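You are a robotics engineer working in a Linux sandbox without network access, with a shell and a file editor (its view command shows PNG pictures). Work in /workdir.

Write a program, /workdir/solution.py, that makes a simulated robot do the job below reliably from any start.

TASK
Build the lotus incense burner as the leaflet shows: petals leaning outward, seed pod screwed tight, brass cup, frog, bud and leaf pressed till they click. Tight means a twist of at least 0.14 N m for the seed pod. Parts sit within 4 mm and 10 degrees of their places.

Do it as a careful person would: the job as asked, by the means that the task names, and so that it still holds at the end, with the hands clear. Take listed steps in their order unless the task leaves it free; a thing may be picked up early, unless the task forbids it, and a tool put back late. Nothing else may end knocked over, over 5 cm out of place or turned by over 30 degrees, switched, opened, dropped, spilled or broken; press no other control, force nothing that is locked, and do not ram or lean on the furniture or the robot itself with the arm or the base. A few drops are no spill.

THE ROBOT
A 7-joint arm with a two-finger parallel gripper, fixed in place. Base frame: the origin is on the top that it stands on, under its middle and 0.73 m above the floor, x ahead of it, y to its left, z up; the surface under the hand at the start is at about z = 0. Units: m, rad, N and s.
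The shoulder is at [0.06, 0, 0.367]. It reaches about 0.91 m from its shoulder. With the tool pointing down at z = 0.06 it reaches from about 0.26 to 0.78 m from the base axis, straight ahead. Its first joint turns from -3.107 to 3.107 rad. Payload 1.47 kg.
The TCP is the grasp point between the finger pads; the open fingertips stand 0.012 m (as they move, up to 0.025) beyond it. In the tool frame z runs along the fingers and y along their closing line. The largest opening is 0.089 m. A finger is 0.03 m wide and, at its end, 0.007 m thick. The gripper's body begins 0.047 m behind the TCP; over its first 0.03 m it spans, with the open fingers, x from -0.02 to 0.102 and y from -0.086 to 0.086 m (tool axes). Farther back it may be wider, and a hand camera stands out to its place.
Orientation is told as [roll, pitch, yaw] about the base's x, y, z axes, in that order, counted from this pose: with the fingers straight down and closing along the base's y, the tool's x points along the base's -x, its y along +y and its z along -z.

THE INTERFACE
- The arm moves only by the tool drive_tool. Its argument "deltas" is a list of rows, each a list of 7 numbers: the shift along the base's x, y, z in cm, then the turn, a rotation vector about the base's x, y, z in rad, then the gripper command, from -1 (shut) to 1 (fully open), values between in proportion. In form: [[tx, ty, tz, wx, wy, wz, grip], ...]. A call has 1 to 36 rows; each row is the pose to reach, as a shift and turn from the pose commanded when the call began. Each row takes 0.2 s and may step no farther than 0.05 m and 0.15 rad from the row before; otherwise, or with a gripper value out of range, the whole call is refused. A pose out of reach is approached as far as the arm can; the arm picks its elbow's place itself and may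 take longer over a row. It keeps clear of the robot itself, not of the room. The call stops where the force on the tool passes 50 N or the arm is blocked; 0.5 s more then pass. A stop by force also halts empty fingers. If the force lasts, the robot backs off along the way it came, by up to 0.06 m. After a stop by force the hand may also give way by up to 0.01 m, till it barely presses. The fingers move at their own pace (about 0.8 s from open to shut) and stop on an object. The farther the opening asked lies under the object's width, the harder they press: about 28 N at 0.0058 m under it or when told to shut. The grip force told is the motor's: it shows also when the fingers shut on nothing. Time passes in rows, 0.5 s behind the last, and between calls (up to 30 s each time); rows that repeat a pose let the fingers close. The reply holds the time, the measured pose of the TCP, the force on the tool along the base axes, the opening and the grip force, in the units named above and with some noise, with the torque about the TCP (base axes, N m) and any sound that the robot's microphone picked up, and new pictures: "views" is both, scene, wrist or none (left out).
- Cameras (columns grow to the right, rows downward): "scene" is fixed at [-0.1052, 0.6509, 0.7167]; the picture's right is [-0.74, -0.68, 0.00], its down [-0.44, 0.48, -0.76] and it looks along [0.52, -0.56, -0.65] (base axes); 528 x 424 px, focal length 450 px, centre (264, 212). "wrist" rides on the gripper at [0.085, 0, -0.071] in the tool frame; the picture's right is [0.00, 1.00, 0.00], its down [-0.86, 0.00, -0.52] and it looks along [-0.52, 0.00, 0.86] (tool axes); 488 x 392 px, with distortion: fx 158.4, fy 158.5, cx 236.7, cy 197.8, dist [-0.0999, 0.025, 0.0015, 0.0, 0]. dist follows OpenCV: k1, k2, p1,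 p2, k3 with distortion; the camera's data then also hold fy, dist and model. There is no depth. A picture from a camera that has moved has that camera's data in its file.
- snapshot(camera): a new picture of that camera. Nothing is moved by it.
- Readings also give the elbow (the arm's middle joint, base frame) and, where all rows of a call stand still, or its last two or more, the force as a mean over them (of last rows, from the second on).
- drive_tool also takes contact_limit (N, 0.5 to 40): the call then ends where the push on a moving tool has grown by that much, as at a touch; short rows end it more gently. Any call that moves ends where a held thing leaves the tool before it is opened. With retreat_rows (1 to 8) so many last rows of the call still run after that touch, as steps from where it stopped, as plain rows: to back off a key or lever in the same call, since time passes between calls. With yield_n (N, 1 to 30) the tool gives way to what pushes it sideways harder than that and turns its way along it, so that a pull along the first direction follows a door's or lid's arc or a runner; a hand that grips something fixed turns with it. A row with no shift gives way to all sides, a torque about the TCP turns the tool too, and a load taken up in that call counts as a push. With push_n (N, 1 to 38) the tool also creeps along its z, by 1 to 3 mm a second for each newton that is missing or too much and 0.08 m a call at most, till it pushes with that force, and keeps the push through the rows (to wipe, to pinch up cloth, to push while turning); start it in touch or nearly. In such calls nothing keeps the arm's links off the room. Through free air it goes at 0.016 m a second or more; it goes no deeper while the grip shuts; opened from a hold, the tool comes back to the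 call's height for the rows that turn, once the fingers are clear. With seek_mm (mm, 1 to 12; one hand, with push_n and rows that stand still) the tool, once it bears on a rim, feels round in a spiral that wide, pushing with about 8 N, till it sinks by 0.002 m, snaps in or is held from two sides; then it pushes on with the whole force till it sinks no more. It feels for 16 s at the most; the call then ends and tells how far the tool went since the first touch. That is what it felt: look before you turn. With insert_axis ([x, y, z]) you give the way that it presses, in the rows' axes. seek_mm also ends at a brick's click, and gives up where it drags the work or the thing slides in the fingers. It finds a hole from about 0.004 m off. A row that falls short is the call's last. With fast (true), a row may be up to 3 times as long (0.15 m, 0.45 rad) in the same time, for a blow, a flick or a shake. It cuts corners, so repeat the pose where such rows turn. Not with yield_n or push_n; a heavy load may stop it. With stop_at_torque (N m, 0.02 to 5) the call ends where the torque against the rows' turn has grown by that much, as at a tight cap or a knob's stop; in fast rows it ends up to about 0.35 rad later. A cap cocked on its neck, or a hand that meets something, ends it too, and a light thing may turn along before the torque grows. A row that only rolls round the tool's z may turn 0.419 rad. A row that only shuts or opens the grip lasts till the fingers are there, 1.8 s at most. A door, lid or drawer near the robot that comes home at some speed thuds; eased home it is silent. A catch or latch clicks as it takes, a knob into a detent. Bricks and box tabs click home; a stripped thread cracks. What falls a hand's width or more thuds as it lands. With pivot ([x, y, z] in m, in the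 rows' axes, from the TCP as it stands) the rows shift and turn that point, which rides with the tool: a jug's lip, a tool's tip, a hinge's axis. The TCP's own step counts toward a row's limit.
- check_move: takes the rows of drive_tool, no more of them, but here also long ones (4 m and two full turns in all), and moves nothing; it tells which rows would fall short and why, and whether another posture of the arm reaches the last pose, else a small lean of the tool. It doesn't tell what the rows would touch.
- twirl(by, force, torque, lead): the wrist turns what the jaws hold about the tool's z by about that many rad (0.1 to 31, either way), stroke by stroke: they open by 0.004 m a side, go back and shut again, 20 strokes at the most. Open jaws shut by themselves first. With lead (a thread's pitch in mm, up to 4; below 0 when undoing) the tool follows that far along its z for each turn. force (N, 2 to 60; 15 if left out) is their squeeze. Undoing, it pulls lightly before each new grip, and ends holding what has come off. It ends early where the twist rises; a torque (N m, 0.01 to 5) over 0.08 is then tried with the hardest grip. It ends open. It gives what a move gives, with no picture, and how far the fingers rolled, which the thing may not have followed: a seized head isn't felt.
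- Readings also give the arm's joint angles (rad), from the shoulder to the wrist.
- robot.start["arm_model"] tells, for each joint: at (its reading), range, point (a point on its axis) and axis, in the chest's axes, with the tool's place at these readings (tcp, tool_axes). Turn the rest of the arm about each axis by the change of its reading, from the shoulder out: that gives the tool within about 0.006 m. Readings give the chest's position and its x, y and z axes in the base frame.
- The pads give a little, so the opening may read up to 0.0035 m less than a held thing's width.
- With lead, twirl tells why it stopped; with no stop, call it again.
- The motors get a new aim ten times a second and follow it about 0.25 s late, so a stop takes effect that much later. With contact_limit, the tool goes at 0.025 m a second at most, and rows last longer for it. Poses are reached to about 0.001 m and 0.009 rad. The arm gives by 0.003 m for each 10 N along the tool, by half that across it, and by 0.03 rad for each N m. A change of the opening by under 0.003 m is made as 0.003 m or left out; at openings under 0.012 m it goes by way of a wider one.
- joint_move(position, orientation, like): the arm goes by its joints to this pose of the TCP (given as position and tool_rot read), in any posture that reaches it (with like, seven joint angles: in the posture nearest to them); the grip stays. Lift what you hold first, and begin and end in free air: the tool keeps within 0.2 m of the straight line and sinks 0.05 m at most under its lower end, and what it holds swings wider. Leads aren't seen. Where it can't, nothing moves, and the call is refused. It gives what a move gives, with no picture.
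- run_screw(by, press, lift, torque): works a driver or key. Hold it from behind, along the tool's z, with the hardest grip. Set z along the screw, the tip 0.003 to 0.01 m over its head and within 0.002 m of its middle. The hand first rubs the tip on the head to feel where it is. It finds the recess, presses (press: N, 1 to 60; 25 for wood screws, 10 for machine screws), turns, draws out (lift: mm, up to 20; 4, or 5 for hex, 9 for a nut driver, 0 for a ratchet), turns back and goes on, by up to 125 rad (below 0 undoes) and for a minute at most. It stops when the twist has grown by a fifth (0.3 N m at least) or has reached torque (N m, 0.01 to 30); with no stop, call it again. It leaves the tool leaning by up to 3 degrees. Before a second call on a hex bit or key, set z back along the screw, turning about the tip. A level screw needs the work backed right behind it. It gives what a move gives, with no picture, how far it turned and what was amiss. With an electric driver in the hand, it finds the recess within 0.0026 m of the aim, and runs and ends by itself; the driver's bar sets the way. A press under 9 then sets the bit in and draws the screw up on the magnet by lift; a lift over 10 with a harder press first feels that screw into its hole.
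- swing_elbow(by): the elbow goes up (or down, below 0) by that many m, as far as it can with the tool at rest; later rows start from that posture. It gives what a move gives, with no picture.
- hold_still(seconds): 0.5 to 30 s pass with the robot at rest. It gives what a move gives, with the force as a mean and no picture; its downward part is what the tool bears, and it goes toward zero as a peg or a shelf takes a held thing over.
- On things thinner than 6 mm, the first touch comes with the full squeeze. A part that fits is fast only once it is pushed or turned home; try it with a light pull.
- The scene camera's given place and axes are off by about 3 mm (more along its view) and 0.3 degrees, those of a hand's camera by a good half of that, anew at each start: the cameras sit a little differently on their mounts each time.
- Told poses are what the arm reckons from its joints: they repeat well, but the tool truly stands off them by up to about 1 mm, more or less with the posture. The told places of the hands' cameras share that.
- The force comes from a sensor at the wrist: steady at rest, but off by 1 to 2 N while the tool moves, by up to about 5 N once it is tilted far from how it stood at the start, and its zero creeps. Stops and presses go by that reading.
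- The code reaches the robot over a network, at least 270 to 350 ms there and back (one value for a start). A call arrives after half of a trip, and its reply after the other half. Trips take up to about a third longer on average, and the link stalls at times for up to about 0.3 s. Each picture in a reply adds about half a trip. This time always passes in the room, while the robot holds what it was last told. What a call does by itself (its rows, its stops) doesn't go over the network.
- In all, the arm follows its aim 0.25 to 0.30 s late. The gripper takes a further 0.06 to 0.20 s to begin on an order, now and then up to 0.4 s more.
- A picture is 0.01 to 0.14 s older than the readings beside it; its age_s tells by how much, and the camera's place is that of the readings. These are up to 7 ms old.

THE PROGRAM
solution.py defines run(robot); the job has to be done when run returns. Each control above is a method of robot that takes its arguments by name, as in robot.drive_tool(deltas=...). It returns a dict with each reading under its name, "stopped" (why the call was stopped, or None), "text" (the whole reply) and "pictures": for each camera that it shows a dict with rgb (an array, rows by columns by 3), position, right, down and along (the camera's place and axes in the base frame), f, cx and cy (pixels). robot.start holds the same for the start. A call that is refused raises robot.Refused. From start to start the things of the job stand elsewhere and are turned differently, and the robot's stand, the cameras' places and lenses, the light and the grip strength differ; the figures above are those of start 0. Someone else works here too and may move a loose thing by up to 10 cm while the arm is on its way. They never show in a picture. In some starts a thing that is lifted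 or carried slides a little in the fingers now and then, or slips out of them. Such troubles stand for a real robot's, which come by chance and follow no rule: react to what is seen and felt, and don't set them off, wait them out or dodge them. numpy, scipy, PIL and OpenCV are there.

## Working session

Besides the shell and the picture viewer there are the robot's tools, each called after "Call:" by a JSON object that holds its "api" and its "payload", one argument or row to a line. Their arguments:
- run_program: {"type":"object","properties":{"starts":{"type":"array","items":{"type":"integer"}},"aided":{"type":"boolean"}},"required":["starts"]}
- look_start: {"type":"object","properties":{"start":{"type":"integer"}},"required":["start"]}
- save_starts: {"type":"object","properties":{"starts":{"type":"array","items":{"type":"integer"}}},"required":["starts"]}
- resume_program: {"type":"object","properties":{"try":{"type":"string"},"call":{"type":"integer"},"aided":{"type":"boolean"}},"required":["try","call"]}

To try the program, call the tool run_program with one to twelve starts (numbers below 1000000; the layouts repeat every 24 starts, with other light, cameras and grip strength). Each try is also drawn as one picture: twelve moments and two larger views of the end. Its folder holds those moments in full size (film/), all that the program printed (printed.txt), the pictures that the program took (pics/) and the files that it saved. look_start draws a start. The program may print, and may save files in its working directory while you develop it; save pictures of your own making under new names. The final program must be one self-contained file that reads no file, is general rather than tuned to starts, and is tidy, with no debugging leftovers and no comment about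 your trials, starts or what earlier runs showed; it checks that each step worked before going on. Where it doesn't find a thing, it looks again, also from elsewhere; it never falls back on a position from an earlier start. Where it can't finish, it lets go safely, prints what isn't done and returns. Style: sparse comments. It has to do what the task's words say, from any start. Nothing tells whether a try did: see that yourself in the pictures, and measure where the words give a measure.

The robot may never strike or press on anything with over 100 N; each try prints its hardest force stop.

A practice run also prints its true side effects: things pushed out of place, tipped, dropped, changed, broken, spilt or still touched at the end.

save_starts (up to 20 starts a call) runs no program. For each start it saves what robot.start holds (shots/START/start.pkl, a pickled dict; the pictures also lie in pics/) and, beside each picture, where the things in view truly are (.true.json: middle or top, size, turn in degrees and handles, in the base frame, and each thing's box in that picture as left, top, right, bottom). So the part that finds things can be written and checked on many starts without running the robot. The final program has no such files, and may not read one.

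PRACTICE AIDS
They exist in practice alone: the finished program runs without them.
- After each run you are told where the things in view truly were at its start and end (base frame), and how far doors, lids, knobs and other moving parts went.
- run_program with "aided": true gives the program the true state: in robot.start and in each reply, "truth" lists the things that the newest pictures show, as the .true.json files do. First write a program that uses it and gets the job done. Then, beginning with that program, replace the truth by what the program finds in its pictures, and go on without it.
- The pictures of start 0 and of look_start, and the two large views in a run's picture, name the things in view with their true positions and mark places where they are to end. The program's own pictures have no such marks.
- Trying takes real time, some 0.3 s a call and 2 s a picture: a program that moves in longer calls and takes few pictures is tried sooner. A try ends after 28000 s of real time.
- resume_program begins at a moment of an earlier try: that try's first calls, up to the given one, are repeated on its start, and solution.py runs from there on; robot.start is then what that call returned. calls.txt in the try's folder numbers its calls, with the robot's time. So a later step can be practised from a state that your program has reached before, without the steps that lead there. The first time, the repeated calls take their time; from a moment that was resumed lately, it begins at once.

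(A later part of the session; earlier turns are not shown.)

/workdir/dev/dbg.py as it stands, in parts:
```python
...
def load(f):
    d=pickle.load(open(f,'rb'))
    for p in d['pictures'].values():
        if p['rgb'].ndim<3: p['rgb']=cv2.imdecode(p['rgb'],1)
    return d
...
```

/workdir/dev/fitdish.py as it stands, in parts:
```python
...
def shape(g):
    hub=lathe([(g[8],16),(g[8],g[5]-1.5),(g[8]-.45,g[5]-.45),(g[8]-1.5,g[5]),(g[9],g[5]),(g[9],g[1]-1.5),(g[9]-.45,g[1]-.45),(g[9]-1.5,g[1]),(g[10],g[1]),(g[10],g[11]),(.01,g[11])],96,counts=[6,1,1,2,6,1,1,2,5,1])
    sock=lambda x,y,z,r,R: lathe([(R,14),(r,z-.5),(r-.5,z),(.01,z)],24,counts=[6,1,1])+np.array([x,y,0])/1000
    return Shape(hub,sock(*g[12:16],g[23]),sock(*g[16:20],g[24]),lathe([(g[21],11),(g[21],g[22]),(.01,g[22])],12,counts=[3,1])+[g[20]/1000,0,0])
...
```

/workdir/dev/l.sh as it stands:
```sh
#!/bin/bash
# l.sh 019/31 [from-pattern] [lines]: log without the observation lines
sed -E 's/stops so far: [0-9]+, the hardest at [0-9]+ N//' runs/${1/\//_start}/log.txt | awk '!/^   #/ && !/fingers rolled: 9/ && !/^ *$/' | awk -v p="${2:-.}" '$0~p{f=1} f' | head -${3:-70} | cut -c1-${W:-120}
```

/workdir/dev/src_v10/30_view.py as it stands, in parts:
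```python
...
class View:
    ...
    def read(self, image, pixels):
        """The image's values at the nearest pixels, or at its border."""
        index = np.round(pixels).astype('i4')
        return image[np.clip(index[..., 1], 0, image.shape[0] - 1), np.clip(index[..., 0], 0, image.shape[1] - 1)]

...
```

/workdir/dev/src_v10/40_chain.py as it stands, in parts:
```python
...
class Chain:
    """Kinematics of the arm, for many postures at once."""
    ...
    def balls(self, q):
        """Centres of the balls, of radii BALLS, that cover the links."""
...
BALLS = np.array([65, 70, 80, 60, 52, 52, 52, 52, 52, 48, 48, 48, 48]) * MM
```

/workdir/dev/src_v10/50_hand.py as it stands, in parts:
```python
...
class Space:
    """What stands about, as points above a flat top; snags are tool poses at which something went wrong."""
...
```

Call:
{"api": "run_program", "payload": {
  "starts": [114,116,117,129,96,97,98,99,100,101,102,106]
}}

```text
start 114: the program ran to its end; ended at 2735 s after 1293 calls; force stops 0; side effects: none; picture: runs/038_start114/film.png
truly, at the start (base frame, m): lotus leaf dish middle [0.313, 0.178, 0.028], turned -88.0 degrees; small pink petal middle [0.275, -0.27, 0.005], turned -3.0 degrees; small pink petal middle [0.252, -0.184, 0.024], turned 128.0 degrees; small pink petal middle [0.308, -0.051, 0.039], turned 0.0 degrees; small pink petal middle [0.515, -0.126, 0.005], turned 110.0 degrees; large white petal middle [0.113, 0.528, 0.006], turned 127.0 degrees; large white petal middle [0.253, 0.581, 0.006], turned 161.0 degrees; large white petal middle [0.119, 0.289, 0.006], turned -86.0 degrees; large white petal middle [0.321, 0.482, 0.037], turned 0.0 degrees; large white petal middle [0.468, 0.453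, 0.006], turned 63.0 degrees; incense cone middle [0.461, 0.265, 0.017], turned 36.0 degrees; seed pod middle [0.378, -0.025, 0.041], turned 90.0 degrees; brass incense cup middle [0.533, -0.092, 0.01], turned 35.0 degrees; lotus bud middle [0.378, -0.138, 0.066], turned -90.0 degrees; lotus leaf middle [0.56, 0.469, 0.015], turned -24.0 degrees; burner frog middle [0.383, 0.39, 0.036], turned -90.0 degrees
truly, at the end (base frame, m): lotus leaf dish middle [0.311, 0.178, 0.028], turned -89.0 degrees; small pink petal middle [0.3, 0.143, 0.06], turned -107.0 degrees; small pink petal middle [0.261, 0.178, 0.034], turned -131.0 degrees; small pink petal middle [0.34, 0.199, 0.06], turned 37.0 degrees; small pink petal middle [0.34, 0.157, 0.06], turned -35.0 degrees; small pink petal middle [0.299, 0.212, 0.06], turned 109.0 degrees; large white petal middle [0.258, 0.215, 0.044], turned 145.0 degrees; large white petal middle [0.332, 0.116, 0.044], turned -71.0 degrees; large white petal middle [0.33, 0.24, 0.044], turned 73.0 degrees; large white petal middle [0.259, 0.139, 0.044], turned -143.0 degrees; large white petal middle [0.376, 0.179, 0.044], turned 1.0 degrees; incense cone middle [0.311, 0.178, 0.105], turned 48.0 degrees; seed pod middle [0.311, 0.178, 0.062], turned 135.0 degrees; brass incense cup middle [0.311, 0.178, 0.086], turned 161.0 degrees; lotus bud middle [0.387, 0.124, 0.072], turned -78.0 degrees; lotus leaf middle [0.386, 0.234, 0.056], turned 72.0 degrees

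start 116: the program ran to its end; ended at 2256 s after 1050 calls; force stops 0; side effects: none; picture: runs/038_start116/film.png
truly, at the start (base frame, m): lotus leaf dish middle [0.352, -0.098, 0.028], turned -135.0 degrees; small pink petal middle [0.231, -0.18, 0.021], turned -131.0 degrees; small pink petal middle [0.096, -0.211, 0.039], turned -45.0 degrees; small pink petal middle [0.254, -0.403, 0.005], turned 1.0 degrees; small pink petal middle [0.036, -0.316, 0.021], turned 56.0 degrees; small pink petal middle [0.034, -0.377, 0.005], turned 30.0 degrees; large white petal middle [0.57, -0.07, 0.006], turned 157.0 degrees; large white petal middle [0.59, 0.188, 0.024], turned -106.0 degrees; large white petal middle [0.316, 0.175, 0.006], turned 171.0 degrees; large white petal middle [0.769, -0.002, 0.006], turned -25.0 degrees; large white petal middle [0.693, -0.032, 0.006], turned 58.0 degrees; incense cone middle [0.459, -0.205, 0.017], turned 57.0 degrees; seed pod middle [0.237, -0.269, 0.041], turned 45.0 degrees; brass incense cup middle [0.352, -0.465, 0.01], turned -175.0 degrees; lotus bud middle [0.156, -0.348, 0.066], turned -136.0 degrees; lotus leaf middle [0.518, 0.24, 0.026], turned -93.0 degrees
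truly, at the end (base frame, m): lotus leaf dish middle [0.35, -0.097, 0.028], turned -141.0 degrees; small pink petal middle [0.353, -0.133, 0.06], turned -87.0 degrees; small pink petal middle [0.369, -0.066, 0.06], turned 57.0 degrees; small pink petal middle [0.316, -0.109, 0.06], turned -159.0 degrees; small pink petal middle [0.385, -0.106, 0.06], turned -15.0 degrees; small pink petal middle [0.327, -0.069, 0.06], turned 129.0 degrees; large white petal middle [0.391, -0.148, 0.044], turned -51.0 degrees; large white petal middle [0.411, -0.074, 0.044], turned 21.0 degrees; large white petal middle [0.347, -0.032, 0.044], turned 93.0 degrees; large white petal middle [0.315, -0.152, 0.044], turned -123.0 degrees; large white petal middle [0.288, -0.081, 0.044], turned 165.0 degrees; incense cone middle [0.35, -0.097, 0.105], turned 103.0 degrees; seed pod middle [0.35, -0.097, 0.062], turned 64.0 degrees; brass incense cup middle [0.35, -0.097, 0.086], turned -80.0 degrees; lotus bud middle [0.355, -0.191, 0.072], turned -69.0 degrees; lotus leaf middle [0.441, -0.122, 0.056], turned 16.0 degrees

start 117: the program ran to its end; ended at 2589 s after 1253 calls; force stops 0; side effects: fountain plug was pushed out of place; fountain cord was pushed out of place; fountain plug was dropped, not set down; picture: runs/038_start117/film.png
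truly, at the start (base frame, m): lotus leaf dish middle [0.302, 0.132, 0.028], turned -82.0 degrees; small pink petal middle [0.238, -0.067, 0.039], turned 0.0 degrees; small pink petal middle [0.45, -0.072, 0.005], turned -60.0 degrees; small pink petal middle [0.467, -0.27, 0.005], turned -50.0 degrees; small pink petal middle [0.274, -0.253, 0.02], turned 98.0 degrees; small pink petal middle [0.487, -0.179, 0.005], turned 39.0 degrees; large white petal middle [0.044, 0.374, 0.006], turned -166.0 degrees; large white petal middle [0.152, 0.354, 0.006], turned 87.0 degrees; large white petal middle [0.25, 0.512, 0.022], turned -66.0 degrees; large white petal middle [0.4, 0.569, 0.006], turned -177.0 degrees; large white petal middle [0.321, 0.358, 0.037], turned 0.0 degrees; incense cone middle [0.47, 0.173, 0.017], turned -73.0 degrees; seed pod middle [0.378, -0.075, 0.041], turned 90.0 degrees; brass incense cup middle [0.606, -0.137, 0.01], turned -139.0 degrees; lotus bud middle [0.378, -0.188, 0.066], turned -90.0 degrees; lotus leaf middle [0.53, 0.445, 0.015], turned 19.0 degrees
truly, at the end (base frame, m): lotus leaf dish middle [0.301, 0.131, 0.028], turned -87.0 degrees; small pink petal middle [0.288, 0.164, 0.06], turned 111.0 degrees; small pink petal middle [0.329, 0.154, 0.06], turned 39.0 degrees; small pink petal middle [0.292, 0.096, 0.06], turned -104.0 degrees; small pink petal middle [0.332, 0.111, 0.06], turned -33.0 degrees; small pink petal middle [0.265, 0.128, 0.06], turned -177.0 degrees; large white petal middle [0.366, 0.135, 0.044], turned 3.0 degrees; large white petal middle [0.247, 0.166, 0.044], turned 147.0 degrees; large white petal middle [0.325, 0.07, 0.044], turned -69.0 degrees; large white petal middle [0.318, 0.194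, 0.044], turned 75.0 degrees; large white petal middle [0.251, 0.09, 0.044], turned -141.0 degrees; incense cone middle [0.301, 0.131, 0.105], turned -132.0 degrees; seed pod middle [0.301, 0.131, 0.062], turned 117.0 degrees; brass incense cup middle [0.301, 0.131, 0.086], turned -21.0 degrees; lotus bud middle [0.38, 0.081, 0.072], turned 39.0 degrees; lotus leaf middle [0.374, 0.19, 0.056], turned 122.0 degrees

start 129: the program ran to its end; ended at 2571 s after 1215 calls; force stops 0; side effects: none; picture: runs/038_start129/film.png
truly, at the start (base frame, m): lotus leaf dish middle [0.269, 0.04, 0.028], turned -93.0 degrees; small pink petal middle [0.524, -0.269, 0.005], turned -141.0 degrees; small pink petal middle [0.418, -0.332, 0.005], turned 21.0 degrees; small pink petal middle [0.335, -0.333, 0.024], turned 127.0 degrees; small pink petal middle [0.067, -0.347, 0.005], turned -101.0 degrees; small pink petal middle [0.379, -0.266, 0.005], turned 152.0 degrees; large white petal middle [0.232, 0.416, 0.021], turned -66.0 degrees; large white petal middle [0.04, 0.418, 0.006], turned 165.0 degrees; large white petal middle [0.271, 0.332, 0.037], turned 0.0 degrees; large white petal middle [0.441, 0.343, 0.006], turned 12.0 degrees; incense cone middle [0.397, -0.2, 0.017], turned -138.0 degrees; seed pod middle [0.319, -0.168, 0.041], turned 86.0 degrees; brass incense cup middle [0.446, -0.364, 0.01], turned -101.0 degrees; lotus bud middle [0.311, -0.281, 0.066], turned -94.0 degrees; lotus leaf middle [0.333, 0.365, 0.05], turned -90.0 degrees; burner frog middle [0.333, 0.24, 0.036], turned -90.0 degrees
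truly, at the end (base frame, m): lotus leaf dish middle [0.301, 0.053, 0.028], turned -94.0 degrees; small pink petal middle [0.329, 0.03, 0.06], turned -40.0 degrees; small pink petal middle [0.265, 0.055, 0.06], turned 176.0 degrees; small pink petal middle [0.292, 0.088, 0.06], turned 104.0 degrees; small pink petal middle [0.287, 0.02, 0.06], turned -112.0 degrees; small pink petal middle [0.331, 0.073, 0.06], turned 32.0 degrees; large white petal middle [0.326, 0.113, 0.044], turned 68.0 degrees; large white petal middle [0.366, 0.048, 0.044], turned -4.0 degrees; large white petal middle [0.316, -0.01, 0.044], turned -76.0 degrees; large white petal middle [0.246, 0.018, 0.044], turned -148.0 degrees; large white petal middle [0.252, 0.095, 0.044], turned 140.0 degrees; incense cone middle [0.397, -0.2, 0.017], turned -138.0 degrees; seed pod middle [0.301, 0.053, 0.062], turned 127.0 degrees; brass incense cup middle [0.301, 0.053, 0.086], turned -31.0 degrees; lotus bud middle [0.311, -0.284, 0.065], turned -93.0 degrees; lotus leaf middle [0.331, 0.363, 0.05], turned -90.0 degrees
Not done: the frog and the steps after it.

start 96: the program ran to its end; ended at 2383 s after 1188 calls; force stops 0; side effects: none; picture: runs/038_start96/film.png
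truly, at the start (base frame, m): lotus leaf dish middle [0.285, 0.035, 0.028], turned -92.0 degrees; small pink petal middle [0.374, -0.119, 0.022], turned -92.0 degrees; small pink petal middle [0.584, -0.316, 0.005], turned -101.0 degrees; small pink petal middle [0.37, -0.376, 0.005], turned 119.0 degrees; small pink petal middle [0.308, -0.201, 0.039], turned 0.0 degrees; small pink petal middle [0.439, -0.228, 0.005], turned -142.0 degrees; large white petal middle [0.238, 0.396, 0.024], turned -74.0 degrees; large white petal middle [0.158, 0.318, 0.006], turned 6.0 degrees; large white petal middle [0.549, 0.294, 0.006], turned 15.0 degrees; large white petal middle [0.321, 0.332, 0.037], turned 0.0 degrees; large white petal middle [0.525, 0.394, 0.006], turned 175.0 degrees; incense cone middle [0.528, -0.327, 0.017], turned -54.0 degrees; seed pod middle [0.378, -0.175, 0.041], turned 90.0 degrees; lotus bud middle [0.378, -0.288, 0.066], turned -90.0 degrees; lotus leaf middle [0.406, 0.329, 0.026], turned 152.0 degrees; burner frog middle [0.383, 0.24, 0.036], turned -90.0 degrees
truly, at the end (base frame, m): lotus leaf dish middle [0.318, 0.045, 0.028], turned -93.0 degrees; small pink petal middle [0.305, 0.011, 0.06], turned -111.0 degrees; small pink petal middle [0.348, 0.064, 0.06], turned 33.0 degrees; small pink petal middle [0.346, 0.021, 0.06], turned -39.0 degrees; small pink petal middle [0.308, 0.079, 0.06], turned 105.0 degrees; small pink petal middle [0.282, 0.046, 0.06], turned 177.0 degrees; large white petal middle [0.335, -0.018, 0.044], turned -75.0 degrees; large white petal middle [0.383, 0.041, 0.044], turned -3.0 degrees; large white petal middle [0.268, 0.085, 0.044], turned 141.0 degrees; large white petal middle [0.263, 0.009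, 0.044], turned -147.0 degrees; large white petal middle [0.341, 0.105, 0.044], turned 69.0 degrees; seed pod middle [0.318, 0.045, 0.062], turned 126.0 degrees; brass incense cup middle [0.318, 0.045, 0.086], turned 97.0 degrees; lotus bud middle [0.378, -0.29, 0.065], turned -91.0 degrees; lotus leaf middle [0.405, 0.328, 0.026], turned -170.0 degrees; burner frog middle [0.254, 0.35, 0.036], turned 43.0 degrees
Not done: the frog and the steps after it.

start 97: the program ran to its end; ended at 3017 s after 1433 calls; force stops 0; side effects: none; picture: runs/038_start97/film.png
truly, at the start (base frame, m): lotus leaf dish middle [0.305, -0.109, 0.028], turned -131.0 degrees; small pink petal middle [0.086, -0.18, 0.039], turned -45.0 degrees; small pink petal middle [0.254, -0.269, 0.005], turned -52.0 degrees; small pink petal middle [0.186, -0.429, 0.005], turned -131.0 degrees; small pink petal middle [-0.096, -0.245, 0.005], turned -33.0 degrees; small pink petal middle [0.128, -0.423, 0.005], turned 75.0 degrees; large white petal middle [0.401, 0.286, 0.006], turned -156.0 degrees; large white petal middle [0.339, 0.27, 0.006], turned 107.0 degrees; large white petal middle [0.556, -0.042, 0.006], turned -34.0 degrees; large white petal middle [0.662, -0.069, 0.006], turned -16.0 degrees; seed pod middle [0.179, -0.285, 0.041], turned 45.0 degrees; brass incense cup middle [0.251, -0.299, 0.01], turned 49.0 degrees; lotus bud middle [0.099, -0.365, 0.066], turned -135.0 degrees; lotus leaf middle [0.564, 0.093, 0.05], turned -135.0 degrees; burner frog middle [0.476, 0.005, 0.036], turned -135.0 degrees; bamboo spout middle [0.549, 0.264, 0.068], turned -45.0 degrees
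truly, at the end (base frame, m): lotus leaf dish middle [0.313, -0.117, 0.028], turned -133.0 degrees; small pink petal middle [0.282, -0.135, 0.06], turned -151.0 degrees; small pink petal middle [0.321, -0.152, 0.06], turned -79.0 degrees; small pink petal middle [0.286, -0.094, 0.061], turned 137.0 degrees; small pink petal middle [0.349, -0.122, 0.06], turned -7.0 degrees; small pink petal middle [0.33, -0.085, 0.061], turned 65.0 degrees; large white petal middle [0.37, -0.085, 0.044], turned 29.0 degrees; large white petal middle [0.301, -0.053, 0.044], turned 101.0 degrees; large white petal middle [0.287, -0.176, 0.044], turned -115.0 degrees; large white petal middle [0.361, -0.161, 0.044], turned -43.0 degrees; large white petal middle [0.249, -0.109, 0.044], turned 173.0 degrees; incense cone middle [0.314, -0.117, 0.105], turned -78.0 degrees; seed pod middle [0.313, -0.117, 0.062], turned 77.0 degrees; brass incense cup middle [0.313, -0.117, 0.086], turned 103.0 degrees; lotus bud middle [0.332, -0.209, 0.072], turned -63.0 degrees; lotus leaf middle [0.407, -0.128, 0.056], turned -169.0 degrees

start 98: the program ran to its end; ended at 2612 s after 1294 calls; force stops 0; side effects: none; picture: runs/038_start98/film.png
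truly, at the start (base frame, m): lotus leaf dish middle [0.213, -0.242, 0.028], turned -135.0 degrees; small pink petal middle [-0.181, -0.258, 0.005], turned 134.0 degrees; small pink petal middle [0.202, -0.451, 0.005], turned -19.0 degrees; small pink petal middle [0.071, -0.582, 0.005], turned -73.0 degrees; small pink petal middle [0.202, -0.58, 0.005], turned -38.0 degrees; small pink petal middle [-0.055, -0.546, 0.005], turned 131.0 degrees; large white petal middle [0.186, 0.083, 0.006], turned 48.0 degrees; large white petal middle [0.311, 0.173, 0.006], turned -98.0 degrees; large white petal middle [0.201, -0.005, 0.006], turned 176.0 degrees; large white petal middle [0.502, -0.173, 0.006], turned -178.0 degrees; large white petal middle [0.374, -0.08, 0.037], turned -45.0 degrees; incense cone middle [0.269, -0.388, 0.017], turned -58.0 degrees; seed pod middle [0.094, -0.43, 0.041], turned 45.0 degrees; brass incense cup middle [0.155, -0.53, 0.01], turned -6.0 degrees; lotus bud middle [0.014, -0.51, 0.066], turned -135.0 degrees; lotus leaf middle [0.639, -0.139, 0.015], turned -64.0 degrees
truly, at the end (base frame, m): lotus leaf dish middle [0.21, -0.235, 0.028], turned -147.0 degrees; small pink petal middle [0.233, -0.207, 0.06], turned 51.0 degrees; small pink petal middle [0.176, -0.245, 0.06], turned -165.0 degrees; small pink petal middle [0.191, -0.205, 0.06], turned 123.0 degrees; small pink petal middle [0.198, -0.571, 0.005], turned -69.0 degrees; small pink petal middle [0.209, -0.271, 0.06], turned -93.0 degrees; large white petal middle [0.186, 0.083, 0.006], turned 48.0 degrees; large white petal middle [0.311, 0.173, 0.006], turned -98.0 degrees; large white petal middle [0.201, -0.005, 0.006], turned 176.0 degrees; large white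 petal middle [0.502, -0.173, 0.006], turned -178.0 degrees; large white petal middle [0.374, -0.08, 0.037], turned -45.0 degrees; incense cone middle [0.269, -0.388, 0.017], turned -58.0 degrees; seed pod middle [0.21, -0.235, 0.062], turned -10.0 degrees; brass incense cup middle [0.21, -0.235, 0.086], turned 76.0 degrees; lotus bud middle [0.013, -0.511, 0.065], turned -136.0 degrees; lotus leaf middle [0.639, -0.139, 0.015], turned -64.0 degrees
Not done: the pink petal and the steps after it.

start 99: the program ran to its end; ended at 3470 s after 1652 calls; force stops 0; side effects: none; picture: runs/038_start99/film.png
truly, at the start (base frame, m): lotus leaf dish middle [0.265, 0.067, 0.028], turned -88.0 degrees; small pink petal middle [0.188, -0.117, 0.039], turned 0.0 degrees; small pink petal middle [0.5, -0.153, 0.005], turned 34.0 degrees; small pink petal middle [0.088, -0.279, 0.005], turned 1.0 degrees; small pink petal middle [0.421, -0.137, 0.005], turned -13.0 degrees; small pink petal middle [0.385, -0.25, 0.014], turned -171.0 degrees; large white petal middle [0.092, 0.362, 0.006], turned 108.0 degrees; large white petal middle [0.236, 0.444, 0.024], turned -93.0 degrees; large white petal middle [0.291, 0.24, 0.024], turned 109.0 degrees; large white petal middle [0.05, 0.448, 0.006], turned 79.0 degrees; large white petal middle [0.479, 0.411, 0.006], turned 161.0 degrees; incense cone middle [0.499, -0.271, 0.017], turned -110.0 degrees; seed pod middle [0.328, -0.125, 0.041], turned 90.0 degrees; brass incense cup middle [0.339, -0.379, 0.01], turned 132.0 degrees; lotus bud middle [0.328, -0.238, 0.066], turned -90.0 degrees; lotus leaf middle [0.348, 0.416, 0.05], turned -86.0 degrees
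truly, at the end (base frame, m): lotus leaf dish middle [0.3, 0.074, 0.028], turned -88.0 degrees; small pink petal middle [0.288, 0.108, 0.06], turned 110.0 degrees; small pink petal middle [0.292, 0.039, 0.061], turned -106.0 degrees; small pink petal middle [0.33, 0.054, 0.06], turned -34.0 degrees; small pink petal middle [0.264, 0.072, 0.06], turned -178.0 degrees; small pink petal middle [0.328, 0.097, 0.06], turned 38.0 degrees; large white petal middle [0.365, 0.077, 0.044], turned 2.0 degrees; large white petal middle [0.323, 0.013, 0.044], turned -70.0 degrees; large white petal middle [0.318, 0.137, 0.044], turned 74.0 degrees; large white petal middle [0.249, 0.034, 0.044], turned -142.0 degrees; large white petal middle [0.246, 0.11, 0.044], turned 146.0 degrees; incense cone middle [0.301, 0.074, 0.105], turned -50.0 degrees; seed pod middle [0.3, 0.074, 0.062], turned 122.0 degrees; brass incense cup middle [0.3, 0.074, 0.086], turned -153.0 degrees; lotus bud middle [0.378, 0.022, 0.072], turned 9.0 degrees; lotus leaf middle [0.374, 0.132, 0.056], turned -131.0 degrees

start 100: the program ran to its end; ended at 2479 s after 1166 calls; force stops 0; side effects: none; picture: runs/038_start100/film.png
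truly, at the start (base frame, m): lotus leaf dish middle [0.292, 0.275, 0.028], turned -85.0 degrees; small pink petal middle [0.238, 0.083, 0.039], turned 0.0 degrees; small pink petal middle [0.541, -0.092, 0.005], turned -139.0 degrees; small pink petal middle [0.415, -0.191, 0.005], turned -77.0 degrees; small pink petal middle [0.465, 0.127, 0.005], turned -4.0 degrees; small pink petal middle [0.419, 0.008, 0.018], turned -145.0 degrees; large white petal middle [0.264, 0.667, 0.021], turned -87.0 degrees; large white petal middle [0.615, 0.579, 0.006], turned 38.0 degrees; large white petal middle [0.246, 0.471, 0.037], turned 0.0 degrees; large white petal middle [0.197, 0.642, 0.025], turned 1.0 degrees; large white petal middle [0.093, 0.402, 0.006], turned -105.0 degrees; incense cone middle [0.457, 0.303, 0.017], turned -66.0 degrees; seed pod middle [0.378, 0.075, 0.041], turned 90.0 degrees; brass incense cup middle [0.476, -0.092, 0.01], turned 60.0 degrees; lotus bud middle [0.378, -0.038, 0.066], turned -90.0 degrees; lotus leaf middle [0.494, 0.467, 0.016], turned -25.0 degrees
truly, at the end (base frame, m): lotus leaf dish middle [0.292, 0.275, 0.028], turned -89.0 degrees; small pink petal middle [0.321, 0.253, 0.06], turned -35.0 degrees; small pink petal middle [0.256, 0.274, 0.06], turned -179.0 degrees; small pink petal middle [0.281, 0.24, 0.06], turned -107.0 degrees; small pink petal middle [0.32, 0.297, 0.06], turned 37.0 degrees; small pink petal middle [0.281, 0.309, 0.06], turned 109.0 degrees; large white petal middle [0.313, 0.213, 0.044], turned -71.0 degrees; large white petal middle [0.311, 0.337, 0.044], turned 73.0 degrees; large white petal middle [0.239, 0.312, 0.044], turned 145.0 degrees; large white petal middle [0.357, 0.275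, 0.044], turned 1.0 degrees; large white petal middle [0.24, 0.236, 0.044], turned -143.0 degrees; incense cone middle [0.292, 0.275, 0.105], turned 6.0 degrees; seed pod middle [0.292, 0.275, 0.062], turned 117.0 degrees; brass incense cup middle [0.292, 0.275, 0.086], turned 93.0 degrees; lotus bud middle [0.369, 0.221, 0.072], turned -72.0 degrees; lotus leaf middle [0.367, 0.331, 0.056], turned -60.0 degrees

start 101: the program ran to its end; ended at 3179 s after 1444 calls; force stops 0; side effects: none; picture: runs/038_start101/film.png
truly, at the start (base frame, m): lotus leaf dish middle [0.319, 0.182, 0.028], turned -90.0 degrees; small pink petal middle [0.34, -0.247, 0.005], turned -17.0 degrees; small pink petal middle [0.45, -0.123, 0.005], turned -120.0 degrees; small pink petal middle [0.17, -0.134, 0.005], turned 62.0 degrees; small pink petal middle [0.471, -0.157, 0.005], turned -154.0 degrees; large white petal middle [0.241, 0.56, 0.023], turned -83.0 degrees; large white petal middle [0.246, 0.445, 0.037], turned 0.0 degrees; large white petal middle [0.295, 0.338, 0.024], turned 100.0 degrees; large white petal middle [0.118, 0.462, 0.006], turned -46.0 degrees; large white petal middle [0.152, 0.317, 0.006], turned -3.0 degrees; incense cone middle [0.473, 0.11, 0.017], turned -137.0 degrees; seed pod middle [0.378, -0.025, 0.041], turned 90.0 degrees; brass incense cup middle [0.459, 0.001, 0.01], turned 54.0 degrees; lotus bud middle [0.378, -0.138, 0.066], turned -90.0 degrees; lotus leaf middle [0.583, 0.463, 0.015], turned 62.0 degrees; burner frog middle [0.383, 0.39, 0.036], turned -90.0 degrees
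truly, at the end (base frame, m): lotus leaf dish middle [0.316, 0.179, 0.028], turned -91.0 degrees; small pink petal middle [0.28, 0.18, 0.06], turned 179.0 degrees; small pink petal middle [0.346, 0.159, 0.06], turned -37.0 degrees; small pink petal middle [0.346, 0.199, 0.06], turned 35.0 degrees; small pink petal middle [0.303, 0.145, 0.06], turned -109.0 degrees; small pink petal middle [0.304, 0.213, 0.061], turned 107.0 degrees; large white petal middle [0.334, 0.117, 0.044], turned -73.0 degrees; large white petal middle [0.263, 0.141, 0.044], turned -145.0 degrees; large white petal middle [0.337, 0.241, 0.044], turned 71.0 degrees; large white petal middle [0.264, 0.218, 0.044], turned 143.0 degrees; large white petal middle [0.381, 0.178, 0.044], turned -1.0 degrees; incense cone middle [0.316, 0.179, 0.105], turned -125.0 degrees; seed pod middle [0.316, 0.179, 0.062], turned 124.0 degrees; brass incense cup middle [0.316, 0.179, 0.086], turned 72.0 degrees; lotus bud middle [0.391, 0.123, 0.072], turned -53.0 degrees; lotus leaf middle [0.393, 0.233, 0.056], turned 5.0 degrees

start 102: the program ran to its end; ended at 2601 s after 1173 calls; force stops 0; side effects: none; picture: runs/038_start102/film.png
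truly, at the start (base frame, m): lotus leaf dish middle [0.294, -0.191, 0.028], turned -139.0 degrees; small pink petal middle [0.106, -0.265, 0.039], turned -45.0 degrees; small pink petal middle [0.281, -0.573, 0.005], turned -76.0 degrees; small pink petal middle [0.011, -0.525, 0.005], turned -168.0 degrees; small pink petal middle [0.17, -0.484, 0.005], turned 172.0 degrees; large white petal middle [0.521, 0.078, 0.037], turned -44.0 degrees; large white petal middle [0.235, 0.122, 0.006], turned -162.0 degrees; large white petal middle [0.418, -0.029, 0.037], turned -44.0 degrees; large white petal middle [0.397, 0.2, 0.006], turned 100.0 degrees; large white petal middle [0.498, -0.054, 0.037], turned -44.0 degrees; incense cone middle [-0.08, -0.315, 0.017], turned -174.0 degrees; seed pod middle [0.199, -0.371, 0.041], turned 45.0 degrees; brass incense cup middle [-0.092, -0.422, 0.01], turned -13.0 degrees; lotus bud middle [0.118, -0.45, 0.066], turned -135.0 degrees; lotus leaf middle [0.604, -0.092, 0.015], turned 173.0 degrees; burner frog middle [0.53, -0.11, 0.036], turned -134.0 degrees
truly, at the end (base frame, m): lotus leaf dish middle [0.288, -0.185, 0.028], turned -140.0 degrees; small pink petal middle [0.265, -0.158, 0.06], turned 130.0 degrees; small pink petal middle [0.307, -0.155, 0.06], turned 58.0 degrees; small pink petal middle [0.323, -0.194, 0.06], turned -14.0 degrees; small pink petal middle [0.255, -0.199, 0.06], turned -158.0 degrees; small pink petal middle [0.291, -0.221, 0.06], turned -86.0 degrees; large white petal middle [0.33, -0.235, 0.044], turned -50.0 degrees; large white petal middle [0.284, -0.121, 0.044], turned 94.0 degrees; large white petal middle [0.348, -0.161, 0.044], turned 22.0 degrees; large white petal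 middle [0.225, -0.17, 0.044], turned 166.0 degrees; large white petal middle [0.253, -0.24, 0.044], turned -122.0 degrees; incense cone middle [0.288, -0.185, 0.105], turned -63.0 degrees; seed pod middle [0.288, -0.185, 0.062], turned 90.0 degrees; brass incense cup middle [0.288, -0.185, 0.086], turned 85.0 degrees; lotus bud middle [0.294, -0.279, 0.072], turned -88.0 degrees; lotus leaf middle [0.379, -0.208, 0.056], turned -144.0 degrees

start 106: the program ran to its end; ended at 2973 s after 1456 calls; force stops 0; side effects: none; picture: runs/038_start106/film.png
truly, at the start (base frame, m): lotus leaf dish middle [0.34, 0.184, 0.028], turned -85.0 degrees; small pink petal middle [0.31, -0.254, 0.005], turned -144.0 degrees; small pink petal middle [0.238, -0.085, 0.039], turned 0.0 degrees; small pink petal middle [0.169, -0.19, 0.005], turned -118.0 degrees; small pink petal middle [0.491, -0.043, 0.005], turned 136.0 degrees; small pink petal middle [0.551, -0.143, 0.005], turned 71.0 degrees; large white petal middle [0.246, 0.519, 0.037], turned 0.0 degrees; large white petal middle [0.032, 0.463, 0.006], turned 86.0 degrees; large white petal middle [0.065, 0.345, 0.006], turned -24.0 degrees; large white petal middle [0.321, 0.482, 0.037], turned 0.0 degrees; large white petal middle [0.321, 0.408, 0.037], turned 0.0 degrees; incense cone middle [0.495, -0.142, 0.017], turned 17.0 degrees; seed pod middle [0.378, -0.025, 0.041], turned 90.0 degrees; brass incense cup middle [0.458, -0.05, 0.01], turned 80.0 degrees; lotus bud middle [0.378, -0.138, 0.066], turned -90.0 degrees; lotus leaf middle [0.475, 0.496, 0.015], turned -113.0 degrees
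truly, at the end (base frame, m): lotus leaf dish middle [0.338, 0.182, 0.028], turned -86.0 degrees; small pink petal middle [0.365, 0.205, 0.06], turned 40.0 degrees; small pink petal middle [0.324, 0.216, 0.06], turned 112.0 degrees; small pink petal middle [0.302, 0.179, 0.06], turned -176.0 degrees; small pink petal middle [0.368, 0.163, 0.06], turned -32.0 degrees; small pink petal middle [0.329, 0.147, 0.06], turned -104.0 degrees; large white petal middle [0.353, 0.245, 0.044], turned 76.0 degrees; large white petal middle [0.362, 0.122, 0.044], turned -68.0 degrees; large white petal middle [0.282, 0.216, 0.044], turned 148.0 degrees; large white petal middle [0.288, 0.14, 0.044], turned -140.0 degrees; large white petal middle [0.402, 0.187, 0.044], turned 4.0 degrees; incense cone middle [0.338, 0.182, 0.105], turned 109.0 degrees; seed pod middle [0.338, 0.182, 0.062], turned 123.0 degrees; brass incense cup middle [0.338, 0.182, 0.086], turned 176.0 degrees; lotus bud middle [0.418, 0.133, 0.072], turned 33.0 degrees; lotus leaf middle [0.409, 0.243, 0.056], turned 11.0 degrees
```

```bash
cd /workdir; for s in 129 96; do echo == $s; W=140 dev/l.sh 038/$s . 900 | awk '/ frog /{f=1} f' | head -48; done
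```

```text
== 129
#364 c1016 t2203 frog 331,237,20 t1 y-173 m0.74 v2
  plan -0.2 dish 213,58,11 t0 y176 lean 1 0 pad 4,-0,22  in 1s
  held #367 w33.6 s0.17 4.2,1.0,21.1 -1,-1,1
  refused 326,236,191 > 441,205,283 q 94,-31,-26,271,138,-6,-75
  refused 441,205,284 > 384,92,240 q 110,-39,-45,275,206,-42,-143
! #368 c1035 advance the place is out of reach
  replan 1.3 dish 212,58,12 t0 y176 lean None 1 pad 4,1,21  in 0s
! #370 c1041 advance the place is out of reach
  replan 3.2 dish 213,58,12 t0 y176 lean None 1 pad 4,1,21  in 0s
! #372 c1047 advance the place is out of reach
  replan 4.0 dish 213,58,12 t0 y176 lean None 1 pad 4,1,21  in 0s
! #374 c1053 advance the place is out of reach
  replan 4.7 dish 213,58,12 t0 y176 lean None 1 pad 4,1,21  in 0s
! #376 c1059 advance the place is out of reach
  replan 5.0 dish 213,58,12 t0 y176 lean None 1 pad 4,1,21  in 0s
! #378 c1065 advance the place is out of reach
  replan 5.7 dish 213,58,12 t0 y176 lean None 1 pad 4,1,21  in 0s
! #380 c1071 advance the place is out of reach
  replan 5.4 dish 213,58,12 t0 y176 lean None 1 pad 4,1,21  in 0s
! #382 c1077 advance the place is out of reach
  replan 5.4 dish 213,58,12 t0 y176 lean None 1 pad 4,1,21  in 0s
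! #384 c1083 advance the place is out of reach
  replan 5.9 dish 213,58,12 t0 y176 lean None 1 pad 4,1,21  in 0s
! #386 c1089 advance the place is out of reach
  replan 5.5 dish 213,58,12 t0 y176 lean None 1 pad 4,1,21  in 0s
! #388 c1095 advance the place is out of reach
  replan 5.6 dish 213,58,12 t0 y176 lean None 2 pad 4,1,21  in 0s
! #390 c1101 advance the place is out of reach
  replan 5.5 dish 213,58,12 t0 y176 lean None 1 pad 4,1,21  in 0s
! #392 c1107 advance the place is out of reach
  replan 5.5 dish 213,58,12 t0 y176 lean None 1 pad 4,1,21  in 0s
! #394 c1113 advance the place is out of reach
  replan 5.5 dish 212,58,12 t0 y176 lean None 1 pad 4,1,21  in 0s
! #396 c1119 advance the place is out of reach
  replan 5.5 dish 213,58,12 t0 y176 lean None 1 pad 4,1,21  in 0s
! #398 c1125 advance the place is out of reach
  replan 5.5 dish 212,58,12 t0 y176 lean None 1 pad 4,1,21  in 0s
! #400 c1131 advance the place is out of reach
  replan 5.5 dish 213,58,12 t0 y176 lean None 1 pad 4,1,21  in 0s
! #402 c1137 advance the place is out of reach
  replan 5.9 dish 213,58,12 t0 y176 lean None 1 pad 4,1,21  in 0s
! #404 c1143 advance the place is out of reach
  replan 5.5 dish 213,58,12 t0 y176 lean None 1 pad 4,1,21  in 0s
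! #406 c1149 advance the place is out of reach
  replan 5.5 dish 213,58,12 t0 y176 lean None 1 pad 4,1,21  in 0s
! #408 c1155 advance the place is out of reach
  replan 5.9 dish 213,58,12 t0 y176 lean None 1 pad 4,1,21  in 0s
! #410 c1161 advance the place is out of reach
== 96
#267 c724 t1593 frog 382,240,20 t1 y-17 m0.84 v2
  plan -0.1 dish 230,49,12 t0 y177 lean 1 0 pad 4,0,22  in 1s
  held #270 w33.2 s0.37 4.4,-0.4,21.2 4,-3,-6
  grow 3 150
  refused 273,144,148 > 226,49,122 q -135,-47,132,289,-222,-58,230
  refused 252,95,135 > 226,49,122 q -135,-47,132,289,-222,-58,230
  refused 240,71,130 > 226,49,122 q -135,-47,132,289,-222,-58,230
     out of reach, approached as far as the arm can: row 1 (row 1: the arm would meet the robot's body; short by 0.008 m and 0.035 rad)
! #270 c745 advance the arm was stopped on its way
  replan 4.5 spot 253,354,22 t0 y120 lean None 5 pad 3,-0,21  in 5s
  grow 4 150
#277 c768 t1690 frog 252,356,21 t1 y132 m0.84 v2
  plan 2.1 dish 230,49,12 t0 y177 lean 1 0 pad 4,0,22  in 1s
  held #280 w34.1 s0.33 4.4,0.7,21.5 4,-1,-6
  grow 3 150
  refused 414,357,300 > 393,285,281 q -63,-28,96,256,-165,-50,203
  refused 315,148,206 > 226,49,122 q -135,-47,132,289,-222,-58,230
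  refused 278,95,161 > 226,49,122 q -135,-47,132,289,-222,-58,230
  refused 253,72,142 > 226,49,122 q -135,-47,132,289,-222,-58,230
  refused 240,60,134 > 226,49,122 q -135,-47,132,289,-222,-58,230
     out of reach, approached as far as the arm can: row 3 (row 3: the arm would meet the robot's body; short by 0.007 m and 0.017 rad)
     out of reach, approached as far as the arm can: row 1 (row 1: the arm would meet the robot's body; short by 0.005 m and 0.017 rad)
! #281 c790 advance the arm fell short
  replan 6.3 spot 252,354,22 t0 y160 lean None 4 pad 4,0,21  in 6s
  grow 3 150
  refused 231,53,186 > 184,115,156 q -85,-40,98,294,-226,-70,246
  refused 231,53,186 > 210,86,169 q -93,-46,98,286,-238,-73,252
  refused 222,70,178 > 210,86,169 q -93,-46,98,286,-238,-73,252
  refused 209,86,169 > 184,115,156 q -85,-40,98,294,-226,-70,246
  refused 209,86,169 > 197,102,162 q -85,-41,95,289,-235,-70,253
  refused 197,102,162 > 184,115,156 q -85,-40,98,294,-226,-70,246
  refused 313,234,196 > 371,307,222 q 11,-10,50,267,-116,-5,203
#288 c814 t1790 frog 253,355,20 t1 y149 m0.84 v2
  plan 4.0 dish 230,49,12 t0 y177 lean 1 0 pad 4,0,21  in 1s
  held #291 w34.1 s0.46 3.9,0.3,21.1 6,0,-6
  grow 3 150
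  refused 304,238,172 > 194,112,119 q -112,-41,136,293,-210,-57,227
  refused 260,180,142 > 194,112,119 q -112,-41,136,293,-210,-57,227
  refused 230,147,128 > 194,112,119 q -112,-41,136,293,-210,-57,227
  refused 230,147,128 > 213,130,123 q -105,-39,131,292,-202,-54,224
  refused 213,129,123 > 194,112,119 q -112,-41,136,293,-210,-57,227
     out of reach, approached as far as the arm can: row 1 (row 1: the arm would meet the robot's body; short by 0.009 m and 0.017 rad)
! #291 c831 advance the arm was stopped on its way
  replan 7.5 spot 252,354,22 t0 y160 lean None 6 pad 4,0,21  in 7s
  refused 314,282,236 > 371,351,262 q 23,-13,46,260,-120,-4,211
#298 c852 t1875 frog 253,354,21 t2 y147 m0.84 v2
  plan 5.0 dish 230,49,12 t0 y177 lean 2 0 pad 4,0,21  in 1s
  held #301 w33.2 s0.37 3.3,0.2,20.9 0,-2,6
```

```bash
cd /workdir; for s in 114 116 117 97 98 99 100 101 102 106; do echo == $s; grep -E "^!" runs/038_start$s/log.txt | sed -E 's/#[0-9]+ (c[0-9]+ )?//' | cut -c1-70 | sort | uniq -c | sort -rn | head -8; done
```

```text
== 114
      3 ! advance the pink petal does not go in
      1 ! no plan 0s
      1 ! drag -120,0,0
== 116
      2 ! no plan 0s
      2 ! advance the hand met something
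      1 ! drag -21,-50,0
== 117
      6 ! advance the brass cup is not where it was
      3 ! advance the pink petal does not go in
      1 ! forgot brass cup 492,417,-3 t12 y47
      1 ! forgot brass cup 222,395,29 t0 y-63
      1 ! forgot brass cup 174,400,-0 t0 y-114
      1 ! forgot brass cup 168,429,17 t77 y56
      1 ! forgot brass cup 165,429,17 t74 y167
      1 ! forgot brass cup 164,429,-0 t0 y-53
== 97
      4 ! advance the pink petal does not go in
      2 ! no plan 0s
      1 ! drag 50,21,0
      1 ! advance the white petal slipped out
      1 ! advance the hand met something
      1 ! advance the fingers closed to 22 mm, not on the pink petal
== 98
     38 ! no plan 0s
     13 ! drag -44,-18,0
      9 ! drag -24,-3,0
      1 ! drag -54,-7,0
      1 ! advance the seed pod does not come tight
      1 ! advance the hand met something
== 99
      6 ! advance the white petal does not go in
      3 ! advance the hand met something
      1 ! no plan 0s
      1 ! forgot brass cup 340,-379,-1 t3 y-22
      1 ! advance the pink petal does not go in
      1 ! advance the fingers closed to 34 mm, not on the white petal
      1 ! advance the brass cup is not where it was
      1 ! advance the brass cup has moved
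== 100
      2 ! no plan 0s
      2 ! advance the white petal does not go in
      1 ! drag -17,5,0
      1 ! advance the hand met something
      1 ! advance the arm was stopped on its way
== 101
      4 ! advance the hand met something
      3 ! no plan 0s
      2 ! advance the pink petal does not go in
      1 ! forgot pink petal 332,-29,27 t70 y38
      1 ! drag -23,-87,0
      1 ! drag -0,-36,0
      1 ! advance the pink petal is not where it was
      1 ! advance the pink petal has moved
== 102
      3 ! advance the grip is out of reach
      1 ! advance the leaf does not go in
      1 ! advance the hand met something
      1 ! advance the frog does not click
== 106
      6 ! no plan 0s
      3 ! advance the pink petal does not go in
      2 ! drag -26,-33,0
      1 ! drag -30,-30,0
      1 ! drag -29,-38,0
      1 ! drag -22,-29,0
      1 ! advance the grip is out of reach
```

```bash
cd /workdir; export OMP_NUM_THREADS=1; cat > dev/frogq.py <<'EOF'
exec(open('dev/env.py').read())
for d in sorted(glob.glob('runs/03[168]_start*')):
    if not os.path.exists(d+'/obs.pkl'): continue
    O=pickle.load(open(d+'/obs.pkl','rb')); ch=Chain(load(d+'/start.rec')); sp=Space(ch)
    F=[(n,(inv(S)@T)[2,3],S) for n,(k,T,S) in O.items() if k=='frog' and S[2,3]<.015]
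    if not F: continue
    out=[]
    for n,h,S in (max(F,key=lambda f:f[1]),min(F,key=lambda f:f[1])):
        r=load(f'{d}/{n:03d}.rec'); q=np.array(r['joint angles']); b=ch.balls(q[None]); own=sp.own.query(b[0,4:])[0]-BALLS[4:]
        out.append(f'h{h*1000:3.0f} q {np.round(q*100).astype(int)} own {own.min()*1000:.0f}@{own.argmin()+4}')
    print(d[5:],f'r{norm(S[:2,3]-ch.foot[:2])*1000:.0f}',(S[:2,3]*1000).round(),*out)
print(ch.low,ch.high,ch.points.round(3),ch.axes.round(2),ch.rest)
EOF
python dev/frogq.py; W=140 dev/l.sh 038/96 . 900 | awk '/ frog /{f=1} f' | grep -v refused | sed -n 22,70p
```

```text
031_start78 r275 [322. -82.] h 81 q [  3  -4 -13 280 -68  63 249] own 92@5 h  0 q [ 12  33 -27 272 -95  35 281] own 112@8
031_start81 r484 [ 445. -293.] h 81 q [-62  42  -3 219   3  53 108] own 207@4 h 21 q [-70  57   4 219  10  35  97] own 212@4
031_start83 r221 [263.  86.] h 85 q [ -52  -31   71  300 -200  -19  218] own 36@6 h  0 q [ -16   26   42  288 -259   29  283] own 35@9
031_start84 r197 [246.  64.] h 79 q [ 117   26 -104  264 -265  -55  -30] own 91@12 h -0 q [  40   42  -47  276 -201  -28 -110] own 80@12
031_start86 r309 [321. 164.] h 81 q [ 46   5  20 267 -37  62 -56] own 121@5 h  1 q [ 58  35   2 262 -60  36 -32] own 142@5
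031_start87 r224 [203. 172.] h 80 q [ 160   31  -97  258 -254  -58   -2] own 109@12 h  1 q [ 116   49  -55  262 -216  -35  -50] own 42@12
036_start103 r240 [198. 197.] h 81 q [ 161   33  -90  254 -250  -59   14] own 107@12 h  1 q [ 115   52  -52  258 -209  -40  -38] own 43@12
036_start104 r211 [232. 122.] h 80 q [ 139   29 -102  262 -256  -56  -11] own 103@12 h  1 q [  78   46  -52  270 -202  -33  -76] own 68@12
036_start105 r482 [ 443. -293.] h 81 q [ 111  -14  -56  291  294  -36 -224] own 18@12 h 21 q [ -68   59    1  212    8   47 -246] own 220@4
036_start109 r197 [237.  87.] h 79 q [ 135   28 -110  266 -260  -55  -28] own 89@12 h  1 q [  80   47  -61  270 -213  -33  -78] own 72@12
036_start88 r268 [233. 205.] h 80 q [  63  -15   25  292   36   45 -237] own 61@6 h  1 q [  73   28   21  284   60   10 -258] own 70@12
036_start89 r184 [196. 124.] h 80 q [ 164   22 -117  272 -258  -52   -3] own 75@12 h  1 q [  87   41  -53  282 -190  -28  -88] own 40@12
036_start91 r195 [213. 121.] h 80 q [ 154   26 -112  268 -256  -54   -9] own 87@12 h -1 q [  91   44  -55  274 -204  -29  -73] own 51@12
036_start94 r196 [249. -49.] h 79 q [  56   26 -104  266 -262  -55  -21] own 89@12 h  0 q [   7   46  -56  269 -222  -29  -70] own 83@12
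036_start95 r280 [ 265. -190.] h 79 q [-101  -10   27  286   25   49 -260] own 77@6 h -0 q [ -95   28   18  282    4   14 -248] own 100@5
038_start100 r309 [203. 273.] h 80 q [  98   -5   12  283    2   36 -207] own 86@5 h  1 q [ 110   32   -1  277   -7    7 -199] own 58@12
038_start101 r247 [228. 181.] h 81 q [ 147   36  -90  251 -250  -62    4] own 122@12 h -0 q [ 117   62  -58  243 -229  -51  -36] own 69@12
038_start102 r209 [ 233. -118.] h 80 q [-137  -25   57  297 -240  -16  251] own 24@9 h  0 q [ -21   53  -63  262 -222  -39  -79] own 68@12
038_start106 r258 [249. 176.] h 80 q [ 189   12  -74  270  256  -26 -150] own 91@9 h  1 q [ 172   48  -55  265  263    4 -144] own 47@12
038_start114 r239 [222. 175.] h 81 q [  60  -23   24  299   33   49 -262] own 39@6 h -0 q [  58   26   26  292   35    8 -273] own 62@12
038_start116 r237 [296. -27.] h 79 q [-104   28  112  260  258  -48  146] own 120@10 h  1 q [-48  45  57 262 217 -26 191] own 121@12
038_start117 r198 [213. 126.] h 80 q [ 154   28 -111  267 -254  -56  -16] own 91@12 h  0 q [  96   45  -58  272 -207  -30  -77] own 51@12
038_start129 r163 [213.  58.] h 81 q [ 118   -8  -72  284  296  -35 -244] own 40@9 h 79 q [ 122   -8  -77  284  298  -34 -248] own 41@9
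038_start96 r177 [230.  49.] h103 q [ -95  -35  106  284 -254  -52  269] own 54@9 h 84 q [-131  -22  138  281 -258  -44  272] own 63@9
038_start97 r197 [249. -55.] h 80 q [  55   26 -104  265 -262  -55  -21] own 90@12 h  1 q [   5   47  -58  267 -223  -31  -72] own 84@12
038_start99 r170 [213.  74.] h 80 q [ 209  -40 -130  290  227  -51 -156] own 53@10 h  0 q [ 244 -132 -201  302  114 -130  -85] own 10@7
[-3.05 -2.02 -3.05 -0.05 -3.05 -1.66 -3.05] [3.05 2.06 3.05 3.16 3.05 3.11 3.05] [[ 0.06 -0.    0.37]
 [ 0.06 -0.    0.37]
 [ 0.05 -0.07  0.65]
 [ 0.05 -0.01  0.66]
 [ 0.08  0.31  0.54]
 [ 0.08  0.31  0.54]
 [ 0.09  0.39  0.44]] [[ 0.    0.    1.  ]
 [-0.98  0.18  0.  ]
 [-0.04 -0.22  0.97]
 [-1.    0.07 -0.02]
 [ 0.07  0.83 -0.56]
 [-1.    0.09 -0.  ]
 [ 0.    0.   -1.  ]] [ 1.39 -0.23  0.11  2.39  0.03  0.98 -1.66]
     out of reach, approached as far as the arm can: row 1 (row 1: the arm would meet the robot's body; short by 0.009 m and 0.017 rad)
! #291 c831 advance the arm was stopped on its way
  replan 7.5 spot 252,354,22 t0 y160 lean None 6 pad 4,0,21  in 7s
#298 c852 t1875 frog 253,354,21 t2 y147 m0.84 v2
  plan 5.0 dish 230,49,12 t0 y177 lean 2 0 pad 4,0,21  in 1s
  held #301 w33.2 s0.37 3.3,0.2,20.9 0,-2,6
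  grow 3 150
     out of reach, approached as far as the arm can: row 1 (row 1: the arm would meet the robot's body; short by 0.007 m and 0.017 rad)
! #301 c869 advance the arm was stopped on its way
  replan 8.5 spot 252,354,22 t0 y120 lean None 2 pad 3,-0,21  in 7s
  grow 4 150
#308 c891 t1963 frog 253,353,20 t1 y128 m0.81 v2
  plan 5.9 dish 230,49,12 t0 y177 lean 1 0 pad 4,0,21  in 1s
  held #311 w33.2 s0.29 3.4,0.5,20.5 5,1,-7
  grow 3 150
     out of reach, approached as far as the arm can: row 3 (row 3: the arm would meet the robot's body; short by 0.009 m and 0.035 rad)
     out of reach, approached as far as the arm can: row 1 (row 1: the arm would meet the robot's body; short by 0.005 m and 0.017 rad)
! #312 c912 advance the arm fell short
  replan 8.6 spot 252,354,22 t0 y160 lean None 5 pad 3,0,20  in 6s
#319 c933 t2054 frog 251,355,20 t1 y152 m0.83 v2
  plan 6.2 dish 229,49,12 t0 y177 lean 1 0 pad 4,-0,22  in 1s
  held #322 w33.2 s0.28 3.6,0.2,21.7 2,-2,4
  grow 3 150
     out of reach, approached as far as the arm can: row 1 (row 1: the arm would meet the robot's body; short by 0.008 m and 0.035 rad)
! #322 c950 advance the arm was stopped on its way
  replan 5.8 dish 229,49,12 t0 y177 lean None 3 pad 4,0,22  in 0s
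     out of reach, approached as far as the arm can: row 1 (row 1: the arm would meet the robot's body; short by 0.008 m and 0.017 rad)
! #324 c958 advance the place is out of reach
  replan 5.9 dish 229,49,12 t0 y177 lean None 3 pad 3,-0,22  in 0s
     out of reach, approached as far as the arm can: row 1 (row 1: the arm would meet the robot's body; short by 0.009 m and 0.017 rad)
! #325 c964 advance the arm was stopped on its way
  replan 6.6 dish 229,49,12 t0 y177 lean None 3 pad 4,-0,21  in 0s
     out of reach, approached as far as the arm can: row 1 (row 1: the arm would meet the robot's body; short by 0.008 m and 0.0 rad)
! #327 c973 advance the place is out of reach
  replan 6.8 dish 229,47,12 t0 y178 lean None 4 pad 3,-0,22  in 0s
! #328 c980 advance the robot refuses (it found no way there; nothing moved)
  replan 6.6 dish 229,47,12 t0 y178 lean None 3 pad 3,-0,22  in 0s
     out of reach, approached as far as the arm can: row 4 (row 4: the arm would meet the robot's body; short by 0.01 m and 0.0 rad)
! #330 c987 advance the place is out of reach
  replan 6.6 dish 229,49,12 t0 y177 lean None 3 pad 3,-0,22  in 0s
     out of reach, approached as far as the arm can: row 4 (row 4: the arm would meet the robot's body; short by 0.009 m and 0.0 rad)
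! #332 c994 advance the place is out of reach
  replan 6.6 dish 229,49,12 t0 y177 lean None 3 pad 4,0,21  in 0s
     out of reach, approached as far as the arm can: row 4 (row 4: the arm would meet the robot's body; short by 0.009 m and 0.0 rad)
! #334 c1001 advance the place is out of reach
  replan 6.6 dish 229,49,12 t0 y177 lean None 3 pad 3,-0,22  in 0s
     out of reach, approached as far as the arm can: row 3 (row 3: the arm would meet the robot's body; short by 0.008 m and 0.0 rad)
! #336 c1008 advance the place is out of reach
  replan 6.6 dish 229,49,12 t0 y177 lean None 3 pad 4,-0,22  in 0s
```

```bash
cd /workdir; ls runs/038_start96/film | head -20; python - <<'EOF'
import cv2,glob,numpy as np
a=sorted(glob.glob('runs/038_start96/film/*')); b=sorted(glob.glob('runs/038_start129/film/*'))
ims=[cv2.imread(f) for f in (a[9],a[10],b[10],b[11])]; print([i.shape for i in ims])
ims=[cv2.resize(i,(640,int(640*i.shape[0]/i.shape[1]))) for i in ims]
cv2.imwrite('view/a.png',np.vstack([np.hstack(ims[:2]),np.hstack(ims[2:])]))
EOF
```

```text
00_0s.png
01_47s.png
02_120s.png
03_246s.png
04_382s.png
05_593s.png
06_818s.png
07_1071s.png
08_1320s.png
09_1624s.png
10_1998s.png
11_2383s.png
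[(400, 640, 3), (400, 640, 3), (400, 640, 3), (400, 640, 3)]
```

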